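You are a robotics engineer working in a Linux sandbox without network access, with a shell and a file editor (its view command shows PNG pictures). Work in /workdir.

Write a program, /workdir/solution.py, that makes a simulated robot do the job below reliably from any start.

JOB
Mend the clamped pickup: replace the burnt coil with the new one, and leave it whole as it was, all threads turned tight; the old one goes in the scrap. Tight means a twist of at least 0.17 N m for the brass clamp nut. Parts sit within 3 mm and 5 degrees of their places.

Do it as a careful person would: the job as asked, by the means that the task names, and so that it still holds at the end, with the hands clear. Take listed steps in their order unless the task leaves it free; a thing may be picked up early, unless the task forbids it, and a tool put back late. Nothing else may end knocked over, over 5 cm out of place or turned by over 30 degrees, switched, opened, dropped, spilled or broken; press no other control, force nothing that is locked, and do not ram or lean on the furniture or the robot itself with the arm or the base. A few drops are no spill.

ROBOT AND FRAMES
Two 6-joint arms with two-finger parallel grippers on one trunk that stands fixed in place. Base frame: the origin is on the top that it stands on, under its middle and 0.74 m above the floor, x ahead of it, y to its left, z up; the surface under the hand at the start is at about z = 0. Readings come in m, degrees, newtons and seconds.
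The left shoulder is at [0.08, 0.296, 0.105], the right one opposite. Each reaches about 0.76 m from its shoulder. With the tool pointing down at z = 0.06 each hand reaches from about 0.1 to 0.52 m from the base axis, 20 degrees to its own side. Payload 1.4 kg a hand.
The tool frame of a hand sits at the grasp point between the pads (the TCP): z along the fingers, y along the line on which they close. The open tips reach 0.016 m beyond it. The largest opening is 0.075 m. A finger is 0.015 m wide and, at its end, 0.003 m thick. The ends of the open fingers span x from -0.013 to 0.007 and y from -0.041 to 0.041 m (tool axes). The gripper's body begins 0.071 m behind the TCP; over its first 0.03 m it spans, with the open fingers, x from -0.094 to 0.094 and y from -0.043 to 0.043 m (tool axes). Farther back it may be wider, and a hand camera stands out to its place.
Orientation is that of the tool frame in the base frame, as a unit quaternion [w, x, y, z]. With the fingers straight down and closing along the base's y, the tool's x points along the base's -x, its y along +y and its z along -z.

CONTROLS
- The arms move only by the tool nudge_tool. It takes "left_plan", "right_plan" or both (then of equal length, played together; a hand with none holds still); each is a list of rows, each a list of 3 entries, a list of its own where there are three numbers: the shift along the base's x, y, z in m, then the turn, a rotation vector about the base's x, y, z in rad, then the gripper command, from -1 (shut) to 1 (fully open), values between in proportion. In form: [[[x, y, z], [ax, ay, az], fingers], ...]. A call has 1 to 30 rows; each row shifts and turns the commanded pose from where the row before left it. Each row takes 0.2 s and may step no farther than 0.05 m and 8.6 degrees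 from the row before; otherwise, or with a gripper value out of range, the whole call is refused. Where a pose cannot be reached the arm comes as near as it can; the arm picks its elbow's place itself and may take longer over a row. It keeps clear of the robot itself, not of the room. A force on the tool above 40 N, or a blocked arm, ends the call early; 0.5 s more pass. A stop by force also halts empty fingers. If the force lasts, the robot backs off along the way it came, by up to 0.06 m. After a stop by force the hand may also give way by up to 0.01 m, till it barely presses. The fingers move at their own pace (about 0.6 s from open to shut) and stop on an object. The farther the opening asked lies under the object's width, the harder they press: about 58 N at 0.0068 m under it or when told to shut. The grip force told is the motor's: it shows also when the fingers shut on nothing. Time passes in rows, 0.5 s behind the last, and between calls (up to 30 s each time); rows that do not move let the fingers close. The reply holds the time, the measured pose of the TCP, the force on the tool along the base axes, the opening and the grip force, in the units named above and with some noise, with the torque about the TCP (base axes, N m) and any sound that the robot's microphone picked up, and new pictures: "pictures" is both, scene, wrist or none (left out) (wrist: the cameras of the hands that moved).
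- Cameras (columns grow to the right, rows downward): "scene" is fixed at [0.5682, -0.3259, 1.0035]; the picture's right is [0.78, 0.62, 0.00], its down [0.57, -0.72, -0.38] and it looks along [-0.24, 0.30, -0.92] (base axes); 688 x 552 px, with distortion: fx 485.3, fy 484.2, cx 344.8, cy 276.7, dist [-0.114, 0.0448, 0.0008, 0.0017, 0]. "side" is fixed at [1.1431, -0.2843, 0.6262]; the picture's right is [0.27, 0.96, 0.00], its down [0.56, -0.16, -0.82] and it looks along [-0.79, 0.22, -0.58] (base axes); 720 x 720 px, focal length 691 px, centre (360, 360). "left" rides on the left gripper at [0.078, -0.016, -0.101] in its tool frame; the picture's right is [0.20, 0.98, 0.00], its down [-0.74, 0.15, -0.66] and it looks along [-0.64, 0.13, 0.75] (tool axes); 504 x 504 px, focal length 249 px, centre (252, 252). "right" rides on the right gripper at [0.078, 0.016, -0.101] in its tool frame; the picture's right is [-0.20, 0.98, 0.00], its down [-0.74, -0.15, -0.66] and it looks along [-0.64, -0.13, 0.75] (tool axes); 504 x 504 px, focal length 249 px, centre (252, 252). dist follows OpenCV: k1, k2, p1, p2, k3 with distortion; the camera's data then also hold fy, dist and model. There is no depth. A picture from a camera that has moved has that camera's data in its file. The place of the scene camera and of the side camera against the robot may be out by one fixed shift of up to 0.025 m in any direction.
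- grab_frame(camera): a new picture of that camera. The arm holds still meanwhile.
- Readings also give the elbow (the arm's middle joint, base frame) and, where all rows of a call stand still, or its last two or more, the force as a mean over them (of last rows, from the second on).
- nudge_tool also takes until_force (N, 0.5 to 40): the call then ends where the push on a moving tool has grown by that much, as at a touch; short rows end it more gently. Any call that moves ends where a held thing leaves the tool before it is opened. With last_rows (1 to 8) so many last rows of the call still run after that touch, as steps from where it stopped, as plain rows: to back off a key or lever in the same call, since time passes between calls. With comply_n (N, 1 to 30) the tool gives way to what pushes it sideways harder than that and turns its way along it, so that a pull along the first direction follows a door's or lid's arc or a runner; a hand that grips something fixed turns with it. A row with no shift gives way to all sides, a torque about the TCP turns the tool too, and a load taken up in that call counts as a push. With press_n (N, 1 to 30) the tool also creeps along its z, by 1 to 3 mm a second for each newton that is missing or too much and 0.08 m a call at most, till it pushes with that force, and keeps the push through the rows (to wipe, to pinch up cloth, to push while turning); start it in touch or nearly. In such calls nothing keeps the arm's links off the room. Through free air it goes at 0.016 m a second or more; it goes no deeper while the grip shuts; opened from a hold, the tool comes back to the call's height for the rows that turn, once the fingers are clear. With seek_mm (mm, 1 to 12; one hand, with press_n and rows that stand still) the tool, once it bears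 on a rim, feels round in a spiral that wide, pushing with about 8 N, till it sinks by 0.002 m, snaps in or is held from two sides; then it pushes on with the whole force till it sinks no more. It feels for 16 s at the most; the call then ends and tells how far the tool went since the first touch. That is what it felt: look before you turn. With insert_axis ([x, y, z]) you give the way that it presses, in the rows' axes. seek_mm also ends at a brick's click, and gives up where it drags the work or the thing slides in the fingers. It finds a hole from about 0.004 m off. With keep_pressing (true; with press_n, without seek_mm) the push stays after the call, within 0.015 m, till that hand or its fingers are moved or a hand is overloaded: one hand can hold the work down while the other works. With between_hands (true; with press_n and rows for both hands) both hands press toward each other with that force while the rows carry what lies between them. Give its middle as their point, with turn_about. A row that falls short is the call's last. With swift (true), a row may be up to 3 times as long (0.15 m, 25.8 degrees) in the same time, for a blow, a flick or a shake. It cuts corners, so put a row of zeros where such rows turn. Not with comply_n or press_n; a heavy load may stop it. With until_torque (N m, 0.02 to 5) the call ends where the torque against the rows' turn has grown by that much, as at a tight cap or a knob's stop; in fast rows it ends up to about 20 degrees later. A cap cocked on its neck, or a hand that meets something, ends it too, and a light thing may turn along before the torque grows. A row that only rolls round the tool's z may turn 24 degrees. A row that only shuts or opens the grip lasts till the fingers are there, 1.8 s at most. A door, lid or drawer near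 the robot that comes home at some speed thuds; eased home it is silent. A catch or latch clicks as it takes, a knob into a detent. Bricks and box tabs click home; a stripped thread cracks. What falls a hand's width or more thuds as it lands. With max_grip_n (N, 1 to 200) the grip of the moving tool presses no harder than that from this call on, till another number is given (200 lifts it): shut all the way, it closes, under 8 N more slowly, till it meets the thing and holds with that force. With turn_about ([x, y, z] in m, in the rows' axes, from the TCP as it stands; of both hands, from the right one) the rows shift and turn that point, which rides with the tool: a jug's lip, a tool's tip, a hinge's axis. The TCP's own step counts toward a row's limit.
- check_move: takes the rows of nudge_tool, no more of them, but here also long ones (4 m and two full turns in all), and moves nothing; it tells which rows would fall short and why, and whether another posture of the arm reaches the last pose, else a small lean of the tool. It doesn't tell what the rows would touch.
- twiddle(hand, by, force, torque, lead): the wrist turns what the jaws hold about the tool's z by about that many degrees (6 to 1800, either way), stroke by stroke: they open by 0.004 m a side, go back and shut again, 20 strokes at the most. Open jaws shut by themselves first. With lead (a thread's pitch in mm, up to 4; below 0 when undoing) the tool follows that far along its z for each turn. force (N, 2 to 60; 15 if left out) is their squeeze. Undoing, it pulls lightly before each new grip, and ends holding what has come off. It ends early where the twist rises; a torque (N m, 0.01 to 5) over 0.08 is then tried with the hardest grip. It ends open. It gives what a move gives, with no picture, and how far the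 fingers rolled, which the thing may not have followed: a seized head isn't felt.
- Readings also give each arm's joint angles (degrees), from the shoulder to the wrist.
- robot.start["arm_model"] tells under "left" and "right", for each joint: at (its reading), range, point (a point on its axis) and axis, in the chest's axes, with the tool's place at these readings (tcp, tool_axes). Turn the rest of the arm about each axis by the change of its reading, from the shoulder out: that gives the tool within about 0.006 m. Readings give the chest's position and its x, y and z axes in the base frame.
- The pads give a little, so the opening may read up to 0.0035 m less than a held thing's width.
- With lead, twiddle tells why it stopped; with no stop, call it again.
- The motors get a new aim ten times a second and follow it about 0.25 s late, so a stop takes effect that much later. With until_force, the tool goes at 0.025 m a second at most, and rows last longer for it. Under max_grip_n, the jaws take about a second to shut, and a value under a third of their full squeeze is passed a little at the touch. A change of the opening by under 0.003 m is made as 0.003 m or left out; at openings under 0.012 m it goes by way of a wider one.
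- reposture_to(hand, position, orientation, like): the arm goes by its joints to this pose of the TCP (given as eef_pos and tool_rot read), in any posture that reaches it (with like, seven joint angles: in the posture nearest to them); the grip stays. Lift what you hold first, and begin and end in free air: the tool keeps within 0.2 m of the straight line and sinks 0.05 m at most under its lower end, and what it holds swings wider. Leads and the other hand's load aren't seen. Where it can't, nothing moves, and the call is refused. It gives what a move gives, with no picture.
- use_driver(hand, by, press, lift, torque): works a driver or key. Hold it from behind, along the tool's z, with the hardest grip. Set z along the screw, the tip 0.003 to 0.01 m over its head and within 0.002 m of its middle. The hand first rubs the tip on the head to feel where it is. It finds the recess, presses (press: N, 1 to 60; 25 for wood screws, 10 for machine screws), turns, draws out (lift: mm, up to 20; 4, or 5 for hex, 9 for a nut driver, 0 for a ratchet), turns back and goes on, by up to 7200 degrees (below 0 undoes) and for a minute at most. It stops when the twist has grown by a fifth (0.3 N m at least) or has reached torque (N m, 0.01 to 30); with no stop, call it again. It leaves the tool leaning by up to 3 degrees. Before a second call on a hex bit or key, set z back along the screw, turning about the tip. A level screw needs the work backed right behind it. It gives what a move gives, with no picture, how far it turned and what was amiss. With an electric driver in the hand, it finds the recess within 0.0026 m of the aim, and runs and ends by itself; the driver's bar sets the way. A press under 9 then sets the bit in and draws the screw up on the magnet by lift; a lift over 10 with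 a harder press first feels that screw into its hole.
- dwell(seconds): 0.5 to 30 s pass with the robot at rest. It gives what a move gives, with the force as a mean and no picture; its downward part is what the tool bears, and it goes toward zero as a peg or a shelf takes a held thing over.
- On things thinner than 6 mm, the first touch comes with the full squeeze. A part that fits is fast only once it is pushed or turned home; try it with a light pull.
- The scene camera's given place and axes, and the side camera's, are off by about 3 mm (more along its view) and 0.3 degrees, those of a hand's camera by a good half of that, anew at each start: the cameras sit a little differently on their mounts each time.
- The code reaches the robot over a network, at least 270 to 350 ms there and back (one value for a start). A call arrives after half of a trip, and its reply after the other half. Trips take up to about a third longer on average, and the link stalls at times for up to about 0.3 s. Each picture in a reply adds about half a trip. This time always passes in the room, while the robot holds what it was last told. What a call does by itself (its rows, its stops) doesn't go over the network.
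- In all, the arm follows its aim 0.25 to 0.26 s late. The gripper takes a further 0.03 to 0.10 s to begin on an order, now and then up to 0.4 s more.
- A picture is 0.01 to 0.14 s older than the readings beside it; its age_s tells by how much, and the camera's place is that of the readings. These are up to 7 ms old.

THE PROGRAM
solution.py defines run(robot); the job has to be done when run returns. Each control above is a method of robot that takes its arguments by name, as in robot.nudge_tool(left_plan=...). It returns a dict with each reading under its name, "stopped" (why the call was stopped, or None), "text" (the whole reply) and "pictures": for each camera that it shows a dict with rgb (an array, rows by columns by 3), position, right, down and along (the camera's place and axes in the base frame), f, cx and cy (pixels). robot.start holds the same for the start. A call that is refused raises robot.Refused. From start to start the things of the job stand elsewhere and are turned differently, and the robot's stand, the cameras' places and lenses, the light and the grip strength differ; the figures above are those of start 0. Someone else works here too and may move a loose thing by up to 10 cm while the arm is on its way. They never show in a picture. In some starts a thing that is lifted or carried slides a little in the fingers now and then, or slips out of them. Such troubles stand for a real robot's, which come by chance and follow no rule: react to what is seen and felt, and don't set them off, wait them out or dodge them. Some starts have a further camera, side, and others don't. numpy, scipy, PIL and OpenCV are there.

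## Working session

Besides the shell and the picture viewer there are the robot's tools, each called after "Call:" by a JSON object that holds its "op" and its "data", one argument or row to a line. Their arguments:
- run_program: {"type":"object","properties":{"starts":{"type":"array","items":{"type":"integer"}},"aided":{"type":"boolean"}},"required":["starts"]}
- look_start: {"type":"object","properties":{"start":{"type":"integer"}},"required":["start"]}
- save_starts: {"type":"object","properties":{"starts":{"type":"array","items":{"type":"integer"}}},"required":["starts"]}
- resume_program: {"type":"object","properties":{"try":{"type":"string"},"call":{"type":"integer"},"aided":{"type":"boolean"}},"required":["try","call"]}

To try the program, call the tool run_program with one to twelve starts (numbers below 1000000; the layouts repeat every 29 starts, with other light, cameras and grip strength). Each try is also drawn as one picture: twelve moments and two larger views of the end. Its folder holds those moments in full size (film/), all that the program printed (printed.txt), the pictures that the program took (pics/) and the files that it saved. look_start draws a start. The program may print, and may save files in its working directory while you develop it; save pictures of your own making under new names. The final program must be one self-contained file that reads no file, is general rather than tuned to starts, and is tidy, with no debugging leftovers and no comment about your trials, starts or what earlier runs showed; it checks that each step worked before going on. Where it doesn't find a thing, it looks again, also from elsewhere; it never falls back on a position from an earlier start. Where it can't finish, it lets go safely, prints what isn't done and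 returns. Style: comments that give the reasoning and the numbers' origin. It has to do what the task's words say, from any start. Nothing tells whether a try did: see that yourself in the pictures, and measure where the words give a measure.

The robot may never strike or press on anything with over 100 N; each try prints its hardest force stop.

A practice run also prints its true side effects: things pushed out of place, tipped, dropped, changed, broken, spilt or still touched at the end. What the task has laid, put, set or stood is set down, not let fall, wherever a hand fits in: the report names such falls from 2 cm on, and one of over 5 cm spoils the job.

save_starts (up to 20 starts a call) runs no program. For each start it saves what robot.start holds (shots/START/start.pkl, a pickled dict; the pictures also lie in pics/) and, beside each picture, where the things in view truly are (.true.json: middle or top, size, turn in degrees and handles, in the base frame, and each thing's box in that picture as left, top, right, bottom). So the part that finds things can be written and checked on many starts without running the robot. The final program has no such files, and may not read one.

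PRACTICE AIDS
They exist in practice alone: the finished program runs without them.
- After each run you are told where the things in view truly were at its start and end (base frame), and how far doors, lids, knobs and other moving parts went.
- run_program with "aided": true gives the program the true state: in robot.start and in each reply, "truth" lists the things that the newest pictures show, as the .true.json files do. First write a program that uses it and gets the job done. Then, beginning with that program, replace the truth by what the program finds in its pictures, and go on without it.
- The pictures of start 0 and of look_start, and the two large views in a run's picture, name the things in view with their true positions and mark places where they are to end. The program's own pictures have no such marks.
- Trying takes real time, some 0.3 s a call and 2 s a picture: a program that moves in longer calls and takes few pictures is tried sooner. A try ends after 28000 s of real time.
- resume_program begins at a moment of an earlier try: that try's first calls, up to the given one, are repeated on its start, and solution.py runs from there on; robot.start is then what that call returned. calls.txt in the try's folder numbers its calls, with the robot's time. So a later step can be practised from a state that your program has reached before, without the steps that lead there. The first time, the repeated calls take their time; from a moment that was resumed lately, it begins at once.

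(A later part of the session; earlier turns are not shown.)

```bash
cd /workdir; cat src/d_vision.py
```

```text
# ---------------------------------------------------------------- seeing

EDGE_DIRECTIONS = 12
STRONG_EDGE = 12.0  # grey levels a pixel; the grain and the mat's mottle stay under about 8


def camera_pose(picture):
    left, _, right = np.linalg.svd(np.array([picture["right"], picture["down"], picture["along"]], float).T)
    return frame(picture["position"], left @ right)


class View:
    """A picture with the pose that its camera is believed to have had."""

    def __init__(self, picture, pose):
        self.image, self.pose = picture["rgb"].astype(np.float32), pose
        self.focal = np.array([picture["f"], picture.get("fy", picture["f"])])
        self.centre = np.array([picture["cx"], picture["cy"]]) - 0.5
        self.distortion = picture.get("dist")
        self.clear = np.pad(np.ones(np.array(self.image.shape[:2]) - 6, np.uint8), 3)

    def pixels(self, points):
        local = moved(inv(self.pose), points)
        flat = np.clip(local[..., :2] / np.maximum(local[..., 2:], 1e-3), -1.5, 1.5)
        if self.distortion is not None:
            k1, k2, p1, p2, k3 = self.distortion
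            x, y = flat[..., :1], flat[..., 1:]
            r = x * x + y * y
            skew = [2 * p1 * x * y + p2 * (r + 2 * x * x), p1 * (r + 2 * y * y) + 2 * p2 * x * y]
            flat = flat * (1 + r * (k1 + r * (k2 + r * k3))) + np.concatenate(skew, axis=-1)
        return flat * self.focal + self.centre

    def cells(self, points):
        """Row and column of each point; what is out of the picture falls on its blanked border."""
        pixels = np.clip(np.rint(self.pixels(points)), 0, np.array(self.clear.shape[::-1]) - 1).astype(int)
        return pixels[..., 1], pixels[..., 0]

    def blank(self, polygon):
        corners = np.rint(self.pixels(polygon)).astype(np.int32)
        cv2.fillPoly(self.clear, [corners], 0)
        cv2.polylines(self.clear, [corners], True, 0, 7)

    def trace(self, pose, points, directions):
        """Pixels of edge points, with the edges' unit normals there."""
        pixels = self.pixels(moved(pose, points))
        along = self.pixels(moved(pose, points + 1e-4 * directions)) - pixels
        return pixels, along[:, ::-1] * [-1, 1] / (norm(along, axis=1, keepdims=True) + 1e-12)

    def nearest_edges(self, pixels, normals, reach):
        """Distance along each normal to the likeliest edge within `reach` pixels, and its strength."""
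        offsets = steps(reach + 1, 0.5)
        line = pixels[:, None] + offsets[:, None] * normals[:, None]
        profile = 0
        for side in (-1, 0, 1):
            places = (line + side * (normals[:, ::-1] * [1, -1])[:, None]).astype(np.float32)
            profile += cv2.remap(self.image, places, None, cv2.INTER_CUBIC, borderMode=cv2.BORDER_REPLICATE) / 3
        slope = norm(profile[:, 2:] - profile[:, :-2], axis=2)
        before, here, after, offsets = slope[:, :-2], slope[:, 1:-1], slope[:, 2:], offsets[2:-2]
        merit = (here >= before) * (here > after) * np.minimum(here, 80) ** 0.7 * np.exp(-(offsets / reach) ** 2)
        best = np.arange(len(pixels)), merit.argmax(axis=1)
        bend = np.minimum(before[best] - 2 * here[best] + after[best], -1e-6)
        found = merit[best] > 0
        return (offsets[best[1]] + 0.25 * (before[best] - after[best]) / bend) * found, here[best] * found

    @cached_property
    def edge_maps(self):
        """For each direction, how surely an edge with that normal passes near each pixel."""
        smooth = cv2.GaussianBlur(self.image, (0, 0), 1)
        right, down = cv2.Sobel(smooth, -1, 1, 0) / 8, cv2.Sobel(smooth, -1, 0, 1) / 8
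        angles = np.arange(EDGE_DIRECTIONS, dtype=np.float32) * np.pi / EDGE_DIRECTIONS
        maps = np.array([norm(right * np.cos(angle) + down * np.sin(angle), axis=2) for angle in angles])
        maps = np.clip((maps - 2) / 10, 0, 1) * (maps / (maps.max(axis=0) + 1e-6)) ** 8
        maps = np.array([cv2.GaussianBlur(cv2.dilate(one, np.ones((3, 3))), (0, 0), 1.5) for one in maps])
        return np.where(self.clear, maps, 0.25)

    @cached_property
    def colours(self):
        """Log of red and of blue over green, and the brightness, each against the green mat's."""
        image = cv2.GaussianBlur(self.image, (0, 0), 0.8) + 4
        red, blue = np.log(image[..., 0] / image[..., 1]), np.log(image[..., 2] / image[..., 1])
        light = image.max(axis=2)
        # Colour casts run from blue to yellow, so they leave the sum of the two nearly alone.
        mat = (red + blue < -0.11) & (abs(red - blue) < 0.22) & (red < -0.02) & (light > 50)
        if mat.sum() < 2000:
            return red + 0.11, blue + 0.09, light / 130
        return red - np.median(red[mat]), blue - np.median(blue[mat]), light / np.median(light[mat])

    def share(self, colour, points):
        """Whether each point has the colour (1 or 0); not a number where it is out of sight."""
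        cells = self.cells(points)
        return np.where(self.clear[cells], colour(*(layer[cells] for layer in self.colours)), np.nan)


def likely_poses(view, shape, guess, doubt, others=(), count=4):
    """Try a grid of poses within two standard deviations and keep those with most edges in place."""
    pixel = norm(guess[:3, 3] - view.pose[:3, 3]) / view.focal[0]
    step = max(3 * pixel, doubt[:2].min() / 9)
    shifts = grid(*map(steps, 2 * doubt[:3], (step, step, 2 * step))).reshape(-1, 3) @ guess[:3, :3].T
    turns = grid(*map(steps, 2 * doubt[3:], np.radians((7, 5, 3.5)))).reshape(-1, 3)
    points, directions = outline_of(shape, guess, view.pose[:3, 3], others)
    found = []
    for turn in turns if len(points) else ():
        pose = guess @ frame(axes=rotation(turn))
        few = slice(None, None, 1 + len(points) // 100)
        _, normals = view.trace(pose, points[few], directions[few])
        bins = np.rint(np.arctan2(normals[:, 1], normals[:, 0]) / np.pi * EDGE_DIRECTIONS).astype(int)
        rows, columns = view.cells(moved(pose, points[few]) + shifts[:, None])
        merit = view.edge_maps[bins % EDGE_DIRECTIONS, rows, columns].mean(axis=1)
        found.append((merit.max(), frame(shifts[merit.argmax()]) @ pose))
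    return [pose for _, pose in sorted(found, key=lambda pair: -pair[0])[:count]]


def fit(view, shape, start, guess, doubt, others=(), reaches=(6, 4, 3, 2, 1.5, 1.5)):
    """Pull a shape's edges onto the picture's; returns the pose and the share of edges that match."""
    pose = start
    for reach in reaches:
        points, directions = outline_of(shape, pose, view.pose[:3, 3], others)
        seen = view.clear[view.cells(moved(pose, points))] > 0
        if seen.sum() < max(15, 0.25 * len(points)):
            return pose, 0.0
        points = points[seen]
        pixels, normals = view.trace(pose, points, directions[seen])
        gaps, strength = view.nearest_edges(pixels, normals, reach)
        slopes = np.stack([np.sum((view.pixels(moved(pose @ twist(1e-5 * axis), points)) - pixels) * normals, axis=1)
                           for axis in np.eye(6)], axis=1) / 1e-5
        strayed, change = untwist(inv(guess) @ pose), np.zeros(6)
        for _ in range(6):
            weights = np.clip((strength - 8) / 30, 0, 1) / (1 + ((gaps - slopes @ change) / (0.3 * reach)) ** 2) ** 2
            change = np.linalg.solve(slopes.T * weights @ slopes + np.diag(doubt ** -2.0),
                                     slopes.T @ (weights * gaps) - strayed / doubt ** 2)
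        pose = pose @ twist(change)
    return pose, np.mean((abs(gaps - slopes @ change) < 1) & (strength > STRONG_EDGE))


def locate(view, shape, guess, doubt, others=()):
    starts = [guess] + likely_poses(view, shape, guess, doubt, others)
    return max((fit(view, shape, start, guess, doubt, others) for start in starts), key=lambda pair: pair[1])


def colour_match(view, thing, pose):
    """How much more of the thing's colour shows just inside its top rim than just outside."""
    block = thing.shape[0]
    inside, outside = (view.share(thing.colour, moved(pose, block.points + UP * block.top + gap * block.normals))
                       for gap in (-0.003, 0.005))
    return max(0, np.nansum(inside - outside)) / max(10, np.isfinite(inside - outside).sum())


def patches(view, thing, low, high, count, floor=0.0):
    """Level poses between two corners where a patch of the thing's size and colour lies at height `floor`."""
    cell, ring = 0.004, 0.014
    points = grid(np.arange(low[0], high[0], cell), np.arange(low[1], high[1], cell), floor + thing.height)[:, :, 0]
    foreign = np.nan_to_num(view.share(not_bench, points), nan=0.5).astype(np.float32)
    own = np.nan_to_num(view.share(thing.colour, points), nan=0.2).astype(np.float32)
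    window = grid(*[steps(thing.length / 2 + 2 * ring, cell)] * 2, 0)[:, :, 0]
    yaws, merits = np.arange(0, 1 if thing.round else 180, 7.5), []
    for yaw in yaws:
        outside = (abs(moved(level(yaw=-yaw), window))[..., :2] - [thing.length / 2, thing.width / 2]).max(axis=2)
        box, border = outside < 0, (outside > cell) & (outside < cell + ring)
        merits.append(cv2.filter2D(0.6 * own + 0.4 * foreign, -1, box / box.sum())
                      - cv2.filter2D(0.4 * own + 0.3 * foreign, -1, border / border.sum()))
    best, merit, found = np.argmax(merits, axis=0), np.max(merits, axis=0), []
    for _ in range(count):
        index = np.unravel_index(merit.argmax(), merit.shape)
        found.append((level(*points[index][:2], floor, yaws[best[index]]), merit[index]))
        merit[norm(points - points[index], axis=2) < 0.6 * thing.length] = -1
    return found
```

```bash
cd /workdir; cat src/e_arm.py
```

```text
# ---------------------------------------------------------------- an arm

FULL_OPENING, FULL_GRIP = 0.075, 200
TIP = 0.016  # how far the fingertips reach beyond the TCP
ROW_TURN = np.radians(8.3)  # just under the limit for a row
DOWN = frame(axes=np.diag([-1.0, 1.0, -1.0]))

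# Corners of a shut finger's outline in the tool frame: inner edge (0, 1), tip (2), outer edge (3),
# and where that ends on the finger nearer to the camera (4) and on the farther one (5).
FINGER = np.array([[-48.6, 3.0, -27.7], [-12.5, 0.8, 12.3], [4.0, 4.1, 16.8],
                   [4.1, 8.8, -10.1], [6.4, 24.1, -51.9], [0.6, 27.9, -44.1]]) / 1000
BODY_ROW = 345  # the gripper's body fills a hand picture from this row down


def hand_points(opening):
    """Points in the tool frame that outline the fingers and the gripper's body."""
    half = opening / 2
    finger = np.r_[np.linspace([-0.013, half + 0.003, TIP], [-0.072, half + 0.02, -0.055], 10),
                   np.linspace([0.007, half + 0.004, TIP], [0.005, half + 0.009, -0.01], 4),
                   np.linspace([0.005, half + 0.009, -0.01], [0.008, half + 0.028, -0.05], 6)]
    body = grid(np.linspace(-0.094, 0.094, 11), [-0.043, 0, 0.043], [-0.071, -0.1]).reshape(-1, 3)
    return np.r_[finger, finger * [1, -1, 1], body]


class Mishap(Exception):
    """A step did not work out; it may be tried again."""


class Arm:
    """One arm with its gripper and camera.

    The joints read a few degrees off. `offsets` holds the estimate of that, and all poses
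    that go in and out of this class are corrected by it.
    """

    def __init__(self, robot, side):
        self.robot, self.side, self.reply = robot, side, robot.start
        model = robot.start["arm_model"][side]
        chest = frame(robot.start["chest position"], np.transpose(robot.start["chest axes"]))
        self.moving = np.ptp(model["range"], axis=1) > 0
        axes = np.array(model["axis"])[self.moving] @ chest[:3, :3].T
        self.axes = axes / norm(axes, axis=1, keepdims=True)
        self.pivots = moved(chest, model["point"])[self.moving]
        self.rest = np.array(model["at"])[self.moving]
        self.rest_pose = chest @ frame(model["tcp"], rotation(rotation_vector(np.transpose(model["tool_axes"]))))
        self.limits = np.array(model["range"])[self.moving].T
        self.limits[0, 2] = 20  # the elbow is straight at 14 degrees, and must not snap through
        self.offsets = np.zeros(6)
        self.calibrated = False
        self.mount = inv(self.read_pose) @ camera_pose(robot.start["pictures"][side])
        self.mount_checks = []
        self.aim = self.read_pose
        self.opening = self.reading("gripper_width")
        self.home = self.angles
        self.held = self.grasp = None  # the thing in the fingers and its pose in the tool frame

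    def reading(self, name):
        return self.reply[f"{self.side}_{name}"]

    @property
    def angles(self):
        return np.array(self.reading("joint angles"))[self.moving]

    @property
    def read_pose(self):
        return frame(self.reading("eef_pos"), Rotation.from_quat(np.roll(self.reading("tool_rot"), -1)).as_matrix())

    @property
    def pose(self):
        return self.corrected(self.read_pose, self.angles, self.offsets)

    def corrected(self, read_pose, angles, offsets):
        (plain, true), _ = self.forward(np.array([angles, angles + offsets]))
        return true @ inv(plain) @ read_pose

    def forward(self, angles):
        """Tool poses and their Jacobians for rows of joint angles."""
        poses = np.tile(np.eye(4), (len(angles), 1, 1))
        link, axes, pivots = poses.copy(), [], []
        for axis, pivot, turn in zip(self.axes, self.pivots, np.radians(angles - self.rest).T):
            axes.append(poses[:, :3, :3] @ axis)
            pivots.append(poses[:, :3, :3] @ pivot + poses[:, :3, 3])
            link[:, :3, :3] = rotation(turn[:, None] * axis)
            link[:, :3, 3] = pivot - link[:, :3, :3] @ pivot
            poses = poses @ link
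        poses = poses @ self.rest_pose
        columns = [np.c_[np.cross(axis, poses[:, :3, 3] - pivot), axis] for axis, pivot in zip(axes, pivots)]
        return poses, np.stack(columns, axis=2)

    def solve(self, goals, margin=4.0):
        """Joint angles for tool poses, and whether each is reached `margin` degrees inside the limits."""
        goals = np.asarray(goals)
        # Start facing the goal, with the wrist's last two joints in the middle of their ranges.
        angles = np.tile(np.r_[self.rest[:4], 90, 0], (len(goals), 1))
        away, at_rest = goals[:, :2, 3] - self.pivots[0, :2], self.rest_pose[:2, 3] - self.pivots[0, :2]
        angles[:, 0] += np.degrees(np.arctan2(away[:, 1], away[:, 0]) - np.arctan2(at_rest[1], at_rest[0])) * self.axes[0, 2]
        weights = np.repeat([1, 0.15], 3)  # a radian counts as much as the hand is long
        for _ in range(30):
            poses, slopes = self.forward(angles + self.offsets)
            turn = Rotation.from_matrix(goals[:, :3, :3] @ poses[:, :3, :3].transpose(0, 2, 1)).as_rotvec()
            error, slopes = np.c_[goals[:, :3, 3] - poses[:, :3, 3], turn] * weights, slopes * weights[:, None]
            if abs(error).max() < 2e-5:
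                break
            across = slopes.transpose(0, 2, 1)
            change = np.degrees(np.linalg.solve(across @ slopes + 1e-4 * np.eye(6), across @ error[..., None])[..., 0])
            change /= np.maximum(1, abs(change).max(axis=1, keepdims=True) / 15)
            angles = np.clip(angles + change, self.limits[0] + margin, self.limits[1] - margin)
        return angles, norm(error, axis=1) < 0.001

    def rows_to(self, goals, start, stride, swing=ROW_TURN):
        """Rows that lead the command from `start` through the goals, and the pose they end at."""
        angles, _ = self.solve(goals, 0)
        plain, true = self.forward(angles)[0], self.forward(angles + self.offsets)[0]
        rows = []
        for pose in plain @ inv(true) @ np.asarray(goals):
            shift, turn = pose[:3, 3] - start[:3, 3], rotation_vector(pose @ inv(start))
            count = int(max(norm(shift) / stride, norm(turn) / swing)) + 1
            rows += [self.row(shift / count, turn / count)] * count
            start = pose
        return rows, start

    def row(self, shift=(0, 0, 0), turn=(0, 0, 0)):
        fingers = np.clip(2 * self.opening / FULL_OPENING - 1, -1, 1)
        return [[float(value) for value in shift], [float(value) for value in turn], float(fingers)]

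    def play(self, rows, **options):
        """Run rows; returns whether they were cut short."""
        for first in range(0, len(rows), 30):
            self.reply = self.robot.nudge_tool(**{f"{self.side}_plan": rows[first:first + 30]}, **options)
            if self.reply["stopped"]:
                self.aim = self.read_pose
                break
        if self.held and self.reading("gripper_width") < 0.3 * self.held.width:
            lost, self.held = self.held, None
            lost.pose, lost.astray = None, True
            raise Mishap(f"the {lost.name} slipped out of the fingers")
        return bool(self.reply["stopped"])

    def move(self, *goals, stride=0.03, bound=False, **options):
        """Move through the goals; returns whether the move was cut short.

        A free hand steps from where it is, which takes out the joints' lag. One that is `bound`
        by something fixed steps from its last command, so that the push does not build up.
        """
        rows, self.aim = self.rows_to(goals, self.aim if bound else self.read_pose, stride)
        return self.play(rows + [self.row()], **options)

    def settle(self, goal, within=0.0007):
        """Friction holds the joints off their aim, so step again by what is missing."""
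        for _ in range(4):
            if self.move(goal, stride=0.015):
                raise Mishap(f"the {self.side} hand met something")
            missing = goal[:3, 3] - self.pose[:3, 3]
            if self.reading("contact_force")[2] > 10 and missing[2] < 0:  # it stands on something: ease off
                self.move(lifted(self.pose, 0.004))
                break
            if norm(missing) < within:
                break

    def route(self, goal, height):
        """Up to `height`, across on the joints' own arc, which keeps the roll in range, and down."""
        start = self.pose
        (end,), (reached,) = self.solve([goal], 0)
        if not reached:
            raise Mishap(f"the {self.side} arm cannot reach where it has to go")
        count = 2 + int(abs(end - self.angles).max() / 7)
        poses = self.forward(np.linspace(self.angles, end, count) + self.offsets)[0]
        poses[:, 2, 3] = np.linspace(max(start[2, 3], height), max(goal[2, 3], height), count)
        return [*poses[int(start[2, 3] > height):], goal]

    def is_clear(self, *goals):
        """The robot's own check of poses, which knows of its mast, its base and the other arm."""
        angles, _ = self.solve(goals[:1], 0)
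        halfway = self.forward((angles + self.angles) / 2 + self.offsets)[0][0]  # keeps the roll's direction
        rows, _ = self.rows_to([lifted(halfway, 0.02), *goals], self.read_pose, np.inf, np.inf)
        verdict = self.robot.check_move(**{f"{self.side}_plan": rows}).get(f"{self.side} hand would fall short", "")
        return set(re.findall(r"\d+", verdict.split("(")[0])) <= {"1"}

    def travel(self, goal, height):
        if self.move(*self.route(goal, height), stride=0.035):
            raise Mishap(f"the {self.side} hand was stopped on its way")

    def open(self, opening):
        self.opening, self.held = min(opening, FULL_OPENING), None
        self.play([self.row()] * 2)

    def shut(self, force):
        self.opening = 0.0
        self.play([self.row()] * 3, max_grip_n=force)
        return self.reading("gripper_width")

    def finger_outlines(self):
        """Both fingers' corners, the one on the camera's side first."""
        corners = FINGER + [0, self.reading("gripper_width") / 2, 0]
        near = np.sign(self.mount[1, 3])
        return corners[[0, 1, 2, 3, 4]] * [1, near, 1], corners[[0, 1, 2, 3, 5]] * [1, -near, 1]

    def look(self):
        picture = self.robot.grab_frame(camera=self.side)["pictures"][self.side]
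        if len(self.mount_checks) < 5 and self.reading("gripper_width") > FULL_OPENING - 0.001:
            self.check_mount(View(picture, self.mount))
        pose = self.pose
        view = View(picture, pose @ self.mount)
        view.clear[BODY_ROW:] = 0
        for corners in self.finger_outlines():
            roots = [corners[4] + [0.005, 0, -0.025], corners[4] * [0, 1, 0] + [-0.07, 0, -0.07], [-0.07, corners[0, 1], -0.05]]
            view.blank(moved(pose, np.r_[corners, roots]))
        return view

    def check_mount(self, view):
        """The camera sits a millimetre or two off its given place; the open fingers show where."""
        wires = [Wire(part) for corners in self.finger_outlines() for part in (corners[:2], corners[2:])]
        seen, match = fit(view, wires, np.eye(4), np.eye(4), spread(2, 2, 0.1, 0.1), reaches=(8, 6, 4, 3, 2, 1.5))
        if match > 0.75:
            self.mount_checks.append(self.mount[:3, 3] - seen[:3, 3])
            self.mount = frame(np.median(self.mount_checks, axis=0), self.mount[:3, :3])

    def calibrate(self, sightings):
        """Find the joint offsets with which all sightings show one level thing standing on the bench.

        A sighting is the read pose, the joint angles and the thing's pose in the tool frame.
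        Backlash leaves about 1.2 mm and 0.5 degrees unexplained; offsets are about 2 degrees.
        """
        def misfit(values):
            errors = [untwist(inv(self.corrected(read_pose, angles, values[:6])) @ level(*values[6:8], 0, values[8]) @ inv(seen))
                      / spread(1.2, 1.2, 0.5, 0.5) for read_pose, angles, seen in sightings]
            return np.concatenate(errors + [values[:6] / 2])

        first = sightings[0][0] @ sightings[0][2]
        values = least_squares(misfit, np.r_[self.offsets, first[:2, 3], yaw_of(first)], loss="soft_l1", f_scale=2).x
        self.offsets = values[:6]
        return level(*values[6:8], 0, values[8])
```

```bash
cd /workdir; sed -n 1,420p src/f_job.py
```

```text
# ---------------------------------------------------------------- the job

TRAVEL = 0.105  # TCP height at which a held part clears the studs by 2 cm
GRIP = 40  # N for carrying and for running the nuts
PLAY = 0.022  # how much wider than a part the fingers open
PAD = np.array([-0.002, 0, TIP])  # middle of the pads' ends in the tool frame
CLEAR, SURE, LIKELY = 0.75, 0.6, 0.35  # shares of matching edges; glare can wash out half of them
NUT_GRIP = 0.0035  # height of the fingertips on a nut's side, clear of the bar
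TIGHT = 0.34  # N m as read: twice what is asked, as the wrist's friction adds up to 0.1
MAST_ROOM = 0.15  # nearer to the robot's mast than this, the hand cannot turn freely
EASY_REACH = 0.33  # distance from a shoulder at which an upright hand has room to spare


def turned(pose, yaw):
    return pose @ level(yaw=yaw)


def levelled(pose):
    return level(*pose[:3, 3], yaw_of(pose))


def grip_pose(height, yaw=0.0, pitch=0.0, lean=0.0):
    """The tool's pose in a thing's frame, with the fingertips `height` over its underside."""
    axes = Rotation.from_euler("ZXY", [yaw, lean, pitch], degrees=True).as_matrix()
    return frame(UP * height, axes) @ DOWN @ frame(-PAD)


class Job:
    def __init__(self, robot):
        self.robot = robot
        self.arms = [Arm(robot, "left"), Arm(robot, "right")]
        self.arm = None  # the one that works at the jig
        self.jig, self.tray = Thing("jig", JIG, not_bench), Thing("scrap tray", TRAY, red_plastic)
        self.burnt = Thing("burnt coil", COIL, scorched, (0, 0, 0.025), 0.012)
        self.coil = Thing("new coil", COIL, orange, (0, 0, 0.025), 0.012)
        self.cover = Thing("cover", COVER, cream, (0, 0, 0.025), 0.013)
        self.bar = Thing("clamp bar", BAR, blue_paint, (0, 0, 0.043), 0.023)
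        self.nuts = [Thing("clamp nut", NUT, brass, (x, 0, 0.053), 0.013) for x in (-STUD_X, STUD_X)]
        self.parts = [self.burnt, self.coil, self.cover, self.bar, *self.nuts]
        self.fitted = {part: part.seat for part in self.parts if part is not self.coil}  # poses on the jig
        self.scene_shift = np.zeros(3)
        self.bench_views = []
        self.surveyed = False

    def other(self, arm):
        return self.arms[arm is self.arms[0]]

    # ------------------------------------------------------------ finding things

    def fixed_view(self, camera):
        picture = self.robot.grab_frame(camera=camera)["pictures"][camera]
        return View(picture, frame(self.scene_shift * (camera == "scene")) @ camera_pose(picture))

    def jig_shape(self, without=None):
        shape = list(JIG)
        if self.cover not in self.fitted:
            shape += MAGNETS + PINS
        for part, pose in self.fitted.items():
            if part is not without:
                shape += placed(part.shape, pose)
        return shape

    def spot(self, view, thing, low=(0, -0.6), high=(0.95, 0.6)):
        """The best place for a thing in a wide view and its merit, which is about 1.8 for a clear sight."""
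        found = []
        for pose, merit in patches(view, thing, low, high, 5):
            if merit > 0.3 and self.is_possible(view, thing, pose):
                shape = self.jig_shape() if thing is self.jig else thing.shape
                pose, match = locate(view, shape, pose, spread(6, 1, 0.5, 4))
                if thing is self.jig:  # glare may leave nothing of it but the outline
                    match = (match + fit(view, JIG[:1], pose, pose, spread(2, 1, 0.5, 2), reaches=(2, 1.5))[1]) / 2
                found.append((pose, merit + match))
        return max(found, key=lambda pair: pair[1], default=(None, 0))

    def taken(self, view, pose, thing):
        """Whether what shows at this pose is another part of the same shape."""
        top = moved(pose, UP * thing.height)
        width = thing.width * view.focal[0] / norm(top - view.pose[:3, 3])
        return any(norm(view.pixels(moved(other.pose, UP * other.height)) - view.pixels(top)) < 0.7 * width
                   for other in self.parts if other is not thing and other.shape is thing.shape and other.pose is not None)

    def outlooks(self):
        """Views of the bench: the fixed cameras', then more with each arm swung to the middle."""
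        cameras = [camera for camera in ("scene", "side") if camera in self.robot.start["pictures"]]
        for camera in cameras:
            yield self.fixed_view(camera)
        for arm in self.arms:
            self.make_way(arm)
            inward = -45 * np.sign(arm.pivots[0, 1])
            for roll in (0, 70, -70):
                goal = level(*arm.pivots[0, :2], 0.16, inward) @ level(0.28, yaw=roll) @ DOWN
                if arm.is_clear(goal):
                    arm.travel(goal, TRAVEL)
                    yield arm.look()
                    if roll == 0:
                        yield from map(self.fixed_view, cameras)

    def find(self, thing):
        """Search the bench. A poorer sight counts only after every outlook has been tried."""
        best = (None, 0)
        for view in self.outlooks():
            best = max(best, self.spot(view, thing), key=lambda pair: pair[1])
            if best[1] > 1.5:
                break
        if best[1] < 1.15:
            thing.astray = thing in self.parts
            raise Mishap(f"the {thing.name} is nowhere to be seen")
        thing.pose = levelled(best[0])

    def is_possible(self, view, thing, pose):
        """Rule out fits that are seen edge on, as those match any line, or that lie in or on another thing."""
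        eye = moved(inv(pose), view.pose[:3, 3])
        in_jig = thing is not self.jig and self.jig.pose is not None and self.jig.lies_under(pose, 0) and pose[2, 3] < 0.012
        return eye[2] > 0.25 * norm(eye) and tilt_of(pose) < 30 and not in_jig and not self.taken(view, pose, thing)

    def see(self, arm, view, thing, near, without=None):
        """Place a thing in a hand picture; `near` says that it was seen from close by before."""
        shape = self.jig_shape(without) if thing is self.jig else thing.shape
        others = [block for part in (arm.held, without) if part for block in placed(part.shape, part.pose)]
        if thing is not self.jig and self.jig.pose is not None:
            others += placed(self.jig_shape(), self.jig.pose)

        def sighting(guess, doubt):
            pose, match = locate(view, shape, guess, doubt, others)
            if thing is not self.jig:  # shadow takes away edges, but hardly the colour
                match += 0.25 * colour_match(view, thing, pose) - 0.05
            return pose, match * self.is_possible(view, thing, pose)

        # One picture tells depth and tilt poorly, so a calibrated arm is trusted for them.
        last = levelled(thing.pose) if tilt_of(thing.pose) < 7 else thing.pose
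        height, tilt = (2, 0.6) if arm.calibrated else (3, 3)
        if arm.calibrated and thing is self.jig:
            last[2, 3], height, tilt = 0, 0.6, 0.25
        pose, match = sighting(last, spread(2.5, height, tilt, 1.5))
        stayed = near and match > LIKELY and norm(pose[:3, 3] - last[:3, 3]) < 0.006
        if match < (SURE if stayed else CLEAR):
            floor = last[2, 3] * (last[2, 3] > 0.015 and thing in self.parts)
            guesses = [guess for guess, merit in patches(view, thing, last[:2, 3] - 0.2, last[:2, 3] + 0.2, 3, floor)
                       if merit > 0.4 and self.is_possible(view, thing, guess)]
            doubt = {self.jig: spread(12, height if arm.calibrated else 6, tilt, 5),
                     self.tray: spread(15, 12, 3, 5)}.get(thing, spread(12, 5, 8, 0.1 if thing.round else 5))
            for guess in [last] + guesses:
                if match < SURE or (match < CLEAR and norm(guess[:3, 3] - pose[:3, 3]) < 0.05):
                    other, better = sighting(turned(guess, 180 * (abs(wrapped(yaw_of(guess) - yaw_of(last))) > 90)), doubt)
                    if better > max(match + 0.1, SURE):
                        pose, match, stayed = other, better, False
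        self.note("see", thing, view, pose, match)
        if match < SURE and not stayed:
            return False
        thing.pose = levelled(pose) if thing is self.tray else pose
        if thing is self.jig:
            for part, place in self.fitted.items():
                part.pose = pose @ place
        return True

    def see_jig(self, view, without=None):
        if not self.see(self.arm, view, self.jig, True, without):
            self.jig.pose = None
            raise Mishap("the jig is not where it was")

    def see_held(self, arm, view):
        """The pads fix a held thing sideways; along them it may have slid or tipped.

        Edges behind it can draw a fit aside, so only a clearly better one replaces the last.
        """
        thing = arm.held
        pose = last = arm.pose @ arm.grasp
        match = max(fit(view, thing.shape, last, last, spread(0.001, 0.001, 0.001, 0.001), reaches=(2,))[1], LIKELY - 0.1)
        doubt = np.r_[0.003, 0.001, 0.003, np.radians([1.5, 3 if thing.round else 5, 1.5])]
        for widening in (1, np.array([3, 1, 2, 1, 3, 1])):
            other, better = locate(view, thing.shape, last, doubt * widening)
            if better > match + 0.1:
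                pose, match = other, better
            if match > SURE:
                break
        self.note("held", thing, view, pose, match)
        thing.pose, arm.grasp = pose, inv(arm.pose) @ pose

    def see_fitted(self, view, part):
        """Measure how a part sits on the jig; returns its pose in the jig's frame, or None if it is not there."""
        self.see_jig(view, without=part)
        others = placed(self.jig_shape(without=part)[len(JIG):], self.jig.pose)
        doubt = spread(0.4, 2.5, 0.4, 0.1) if part.round else spread(1.5, 2.5, 1.5, 1.5)
        pose, match = locate(view, part.shape, part.pose, doubt, others)
        self.note("fitted", part, view, pose, match)
        if match < LIKELY:
            return None
        place = inv(self.jig.pose) @ pose
        # A nut is free only along its stud; the other parts lie flat and have some play sideways.
        self.fitted[part] = (level(*part.seat[:2, 3], np.clip(place[2, 3] - part.seat[2, 3], 0, THREAD_LENGTH) + part.seat[2, 3])
                             if part.round else level(*place[:2, 3], part.seat[2, 3], yaw_of(place)))
        return place

    def note(self, *args):
        pass

    # ------------------------------------------------------------ choosing poses and places

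    def headroom(self, points, without):
        """Height of points over the bench and over all that lies on it."""
        blocks = placed(self.jig_shape(without), self.jig.pose) if self.jig.pose is not None else []
        for thing in (self.tray, *self.parts):
            if thing.pose is not None and thing is not without and thing not in self.fitted:
                blocks += placed(thing.shape[:1], thing.pose)
        return np.min([points[..., 2]] + [block.headroom(points) for block in blocks], axis=0)

    def choose(self, arm, goals, costs, rise=None, check=True):
        """Index of the cheapest tool pose that the arm can come down on, or None."""
        goals = np.array(goals)
        angles, reached = arm.solve(goals)
        above = goals.copy()
        above[:, 2, 3] = np.maximum(TRAVEL, goals[:, 2, 3]) if rise is None else goals[:, 2, 3] + rise
        costs = np.where(reached & arm.solve(above)[1], costs + (angles[:, 5] / 120) ** 4, np.inf)
        for _ in range(20):
            index = costs.argmin()
            if costs[index] == np.inf:
                break
            if not check or arm.is_clear(above[index], goals[index]):
                return index
            # Poses within 3 cm and 25 degrees of a blocked one are likely to be blocked too.
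            change = inv(goals[index]) @ goals
            costs += 3 * ((norm(change[:, :3, 3], axis=1) < 0.03) & (norm(rotation_vector(change), axis=1) < 0.44))
            costs[index] = np.inf
        return None

    def best_grip(self, arm, thing, check=True):
        """The tool's pose in the thing's frame for taking it, or None; far things need a slanted hand."""
        options = grid(np.arange(0, 360, 30 if thing.round else 180), steps(40, 10), steps(12, 6)).reshape(-1, 3)
        gap = 0.003 if thing in self.fitted else 0.002
        grips = [grip_pose(gap + 0.01 * np.sin(np.radians(abs(pitch))) + 0.025 * np.sin(np.radians(abs(lean))), yaw, pitch, lean)
                 for yaw, pitch, lean in options]
        goals = [thing.pose @ grip for grip in grips]
        points = hand_points(thing.width + PLAY)
        room = self.headroom(np.array([moved(goal, points[points[:, 2] < 0.01]) for goal in goals]), thing).min(axis=1)
        costs = [abs(pitch) / 20 + abs(lean) / 4 + 500 * max(0, 0.006 - spare) for (_, pitch, lean), spare in zip(options, room)]
        if thing.grip is not None:  # the grip it came off with puts it back the same way round
            costs = costs + np.array([norm(rotation_vector(inv(thing.grip) @ grip)) for grip in grips]) / 3
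        index = self.choose(arm, goals, costs, check=check)
        return None if index is None else grips[index]

    def free_places(self, thing, near, yaw):
        """Level poses on bare mat or bare board with room for the fingers, nearest first."""
        cell = 0.005
        points = grid(np.arange(0, 0.65, cell), np.arange(-0.6, 0.6, cell), 0)[:, :, 0]
        fresh = self.fixed_view("scene")
        views = self.bench_views + [fresh]
        votes = [np.nansum([view.share(colour, points + UP * height) for view in views], axis=0)
                 for colour, height in ((mat, 0), (board, BOARD_TOP))]
        surfaces = [(votes[0] > 0) & (votes[1] == 0), (votes[1] > 0) & (votes[0] == 0)]
        # What is neither and wider than any thing of the job may be tall: the leaflet, an arm's base.
        wide = cv2.getStructuringElement(cv2.MORPH_ELLIPSE, (23, 23))
        tall = cv2.morphologyEx(np.uint8(votes[0] + votes[1] == 0), cv2.MORPH_OPEN, wide)
        away = (cv2.distanceTransform(1 - tall, cv2.DIST_L2, 5) * cell > 0.1) & (norm(points, axis=2) > MAST_ROOM)
        used = np.zeros(points.shape[:2], bool)
        for colour in (orange, red_plastic):
            used |= cv2.erode(np.uint8(fresh.share(colour, points + UP * 0.015) == 1), np.ones((3, 3))) > 0
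        for other in (self.jig, self.tray, *self.parts):
            if other is not thing and other.pose is not None:
                margin = 0.02 if other is self.jig else 0.008
                local = abs(moved(inv(other.pose), points))
                used |= (local[..., 0] < other.length / 2 + margin) & (local[..., 1] < other.width / 2 + margin)
        places = []
        for surface, height in zip(surfaces, (0, BOARD_TOP)):
            solid = cv2.morphologyEx(np.uint8(surface), cv2.MORPH_CLOSE, np.ones((2, 2)))
            room = cv2.distanceTransform(solid * ~used, cv2.DIST_L2, 5) * cell
            for turn in steps(0 if thing.round else 90, 22.5):
                heading = level(yaw=yaw + turn)[:2, 0]
                fits = away & (room > thing.width / 2 + 0.022)
                for share in (-1, -0.5, 0.5, 1):
                    offset = np.rint(share * heading * (thing.length - thing.width) / 2 / cell).astype(int)
                    fits &= np.roll(room, offset, axis=(0, 1)) > thing.width / 2 + 0.015
                for x, y, _ in points[::3, ::3][fits[::3, ::3]]:
                    places.append((np.hypot(x - near[0], y - near[1]) + abs(turn) / 2000, x, y, height, yaw + turn))
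        self.note("map", surfaces, away, used)
        return [level(*place[1:]) for place in sorted(places)]

    # ------------------------------------------------------------ taking and setting down

    def make_way(self, arm):
        """Send the other arm back to where it stood at the start, which is known to be clear."""
        other = self.other(arm)
        if other.held:
            self.park(other, other)
        self.send_home(other)

    def send_home(self, arm):
        if abs(arm.angles - arm.home).max() > 5:
            arm.travel(arm.forward(arm.home[None] + arm.offsets)[0][0], TRAVEL + 0.02)

    def take(self, arm, thing):
        self.make_way(arm)
        arm.opening = thing.width + PLAY
        on_jig, near = thing in self.fitted, False
        for _ in range(6):
            grip = self.best_grip(arm, thing, check=not near)
            if grip is None:
                raise Mishap(f"the {arm.side} hand cannot get at the {thing.name}")
            thing.grip, goal = grip, thing.pose @ grip
            near = near and norm(rotation_vector(inv(arm.pose) @ goal)) < 0.6
            room = self.headroom(moved(goal, hand_points(arm.opening)), thing).min()
            if near:
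                arm.settle(lifted(goal, max(thing.height, -room) + 0.006), 0.002)
            else:
                arm.travel(lifted(goal, 0.05 - min(room, 0)), TRAVEL)
            view, before = arm.look(), thing.pose
            if on_jig:
                self.see_jig(view)
            elif not self.see(arm, view, thing, near):
                thing.pose = None
                raise Mishap(f"the {thing.name} is not where it was")
            change = untwist(inv(before) @ thing.pose)
            if near and norm(change[:3]) < 0.006:
                break
            near = norm(change[:3]) < 0.035 and abs(change[5]) < 0.3
        else:
            raise Mishap(f"the {thing.name} does not hold still in the pictures")
        arm.settle(thing.pose @ grip, 0.0012)
        width = arm.shut(GRIP)
        if abs(width + 0.001 - thing.width) > 0.004:
            thing.astray = not on_jig
            raise Mishap(f"the fingers missed the {thing.name}")
        arm.held, arm.grasp = thing, inv(grip)
        self.lift(arm)

    def lift(self, arm):
        """Draw the held thing straight up, slowly for as long as it is on the pins or studs."""
        thing, start = arm.held, arm.pose
        place = self.fitted.pop(thing, None)
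        stuck = arm.move(lifted(start, thing.entry + 0.004), stride=0.005, bound=True)
        view = arm.look()
        self.see_held(arm, view)
        if place is not None:
            standing = self.jig.pose
            if stuck or not self.see(arm, view, self.jig, near=True) or tilt_of(self.jig.pose) > 2:
                arm.move(start, stride=0.005)  # the jig may have come along: set it back
                arm.open(thing.width + PLAY)
                self.jig.pose, self.fitted[thing] = standing, place
                raise Mishap(f"the {thing.name} did not come off")

    def touch_down(self, arm, goal, snag=0.0, force=6):
        """Lower the tool onto `goal`, or till it bears there or `snag` over it.

        The joints' friction can feign a touch, so a stop anywhere else is passed with more force.
        """
        for more in (0, 3, 6):
            arm.move(lifted(goal, -0.003), stride=0.003, until_force=force + more)
            left = arm.pose[2, 3] - goal[2, 3]
            if left < 0.003 or abs(left - snag) < 0.002:
                break

    def let_go(self, arm, rise=0.04):
        thing = arm.held
        thing.pose = arm.pose @ arm.grasp
        arm.open(thing.width + PLAY)
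        arm.move(lifted(arm.pose @ level(z=-rise / 2), rise / 2), stride=0.015)

    def park(self, arm, taker):
        """Set the held thing down close by, and if it can be, where the `taker` reaches it with an upright hand."""
        thing, shoulder = arm.held, taker.pivots[0, :2]
        away = (arm.pose @ arm.grasp)[:2, 3] - shoulder
        places = self.free_places(thing, shoulder + away * min(1, EASY_REACH / norm(away)), yaw_of(thing.pose))[:1800]
        if thing.round:
            places = [turned(place, yaw) for place in places[:300] for yaw in (0, -60, 60)]
        index = None
        if places:
            handy = [taker.solve([place @ grip_pose(0.002, yaw) for place in places], 12)[1] for yaw in (0, 180)]
            costs = np.arange(len(places)) / 100 + 100 * ~(handy[0] | handy[1])
            index = self.choose(arm, [place @ inv(arm.grasp) for place in places], costs)
        if index is None:
            raise Mishap(f"there is no room for the {thing.name}")
        arm.travel(lifted(places[index], 0.025) @ inv(arm.grasp), TRAVEL)
        self.see_held(arm, arm.look())
        self.touch_down(arm, places[index] @ inv(arm.grasp))
        self.let_go(arm)
        if not self.see(arm, arm.look(), thing, near=True):
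            thing.pose = None

    def fetch(self, arm, thing):
        """Get a loose thing into a nearly upright hand. One that lies far off is first brought nearer."""
        for _ in range(4):
            if thing.pose is None:
                self.find(thing)
            helpers = [one for one in (arm, self.other(arm)) if self.best_grip(one, thing, check=False) is not None]
            if not helpers:
                break
            self.take(helpers[0], thing)
            if helpers[0] is arm and tilt_of(arm.grasp) > 165:
                return
            self.park(helpers[0], arm)
        thing.pose = None
        raise Mishap(f"the {thing.name} is out of reach")

    # ------------------------------------------------------------ the jig

    def overlook(self):
        """A picture of the whole jig from the working hand."""
        goals = [self.jig.pose @ grip_pose(0.11, yaw) for yaw in range(0, 360, 30)]
        index = self.choose(self.arm, goals, np.zeros(len(goals)))
        if index is None:
            raise Mishap("the jig is out of reach")
        self.make_way(self.arm)
        self.arm.travel(goals[index], TRAVEL)
        return self.arm.look()

    def survey(self):
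        """Find the jig, and learn the nearer arm's errors from pictures of it in the poses it will work in."""
        if self.surveyed:
            return
        if self.jig.pose is None:
            self.find(self.jig)
        from_afar = self.jig.pose
        arm = self.arm = min(self.arms, key=lambda one: norm(one.pivots[0, :2] - from_afar[:2, 3]))
        arm.calibrated = False
        for near in (False, True):
            view = self.overlook()
            if not self.see(arm, view, self.jig, near):
                self.jig.pose = None
                raise Mishap("the jig is not where it seemed to be")
            sightings = [(arm.read_pose, arm.angles, inv(arm.pose) @ self.jig.pose)]
            self.jig.pose = arm.calibrate(sightings)
```

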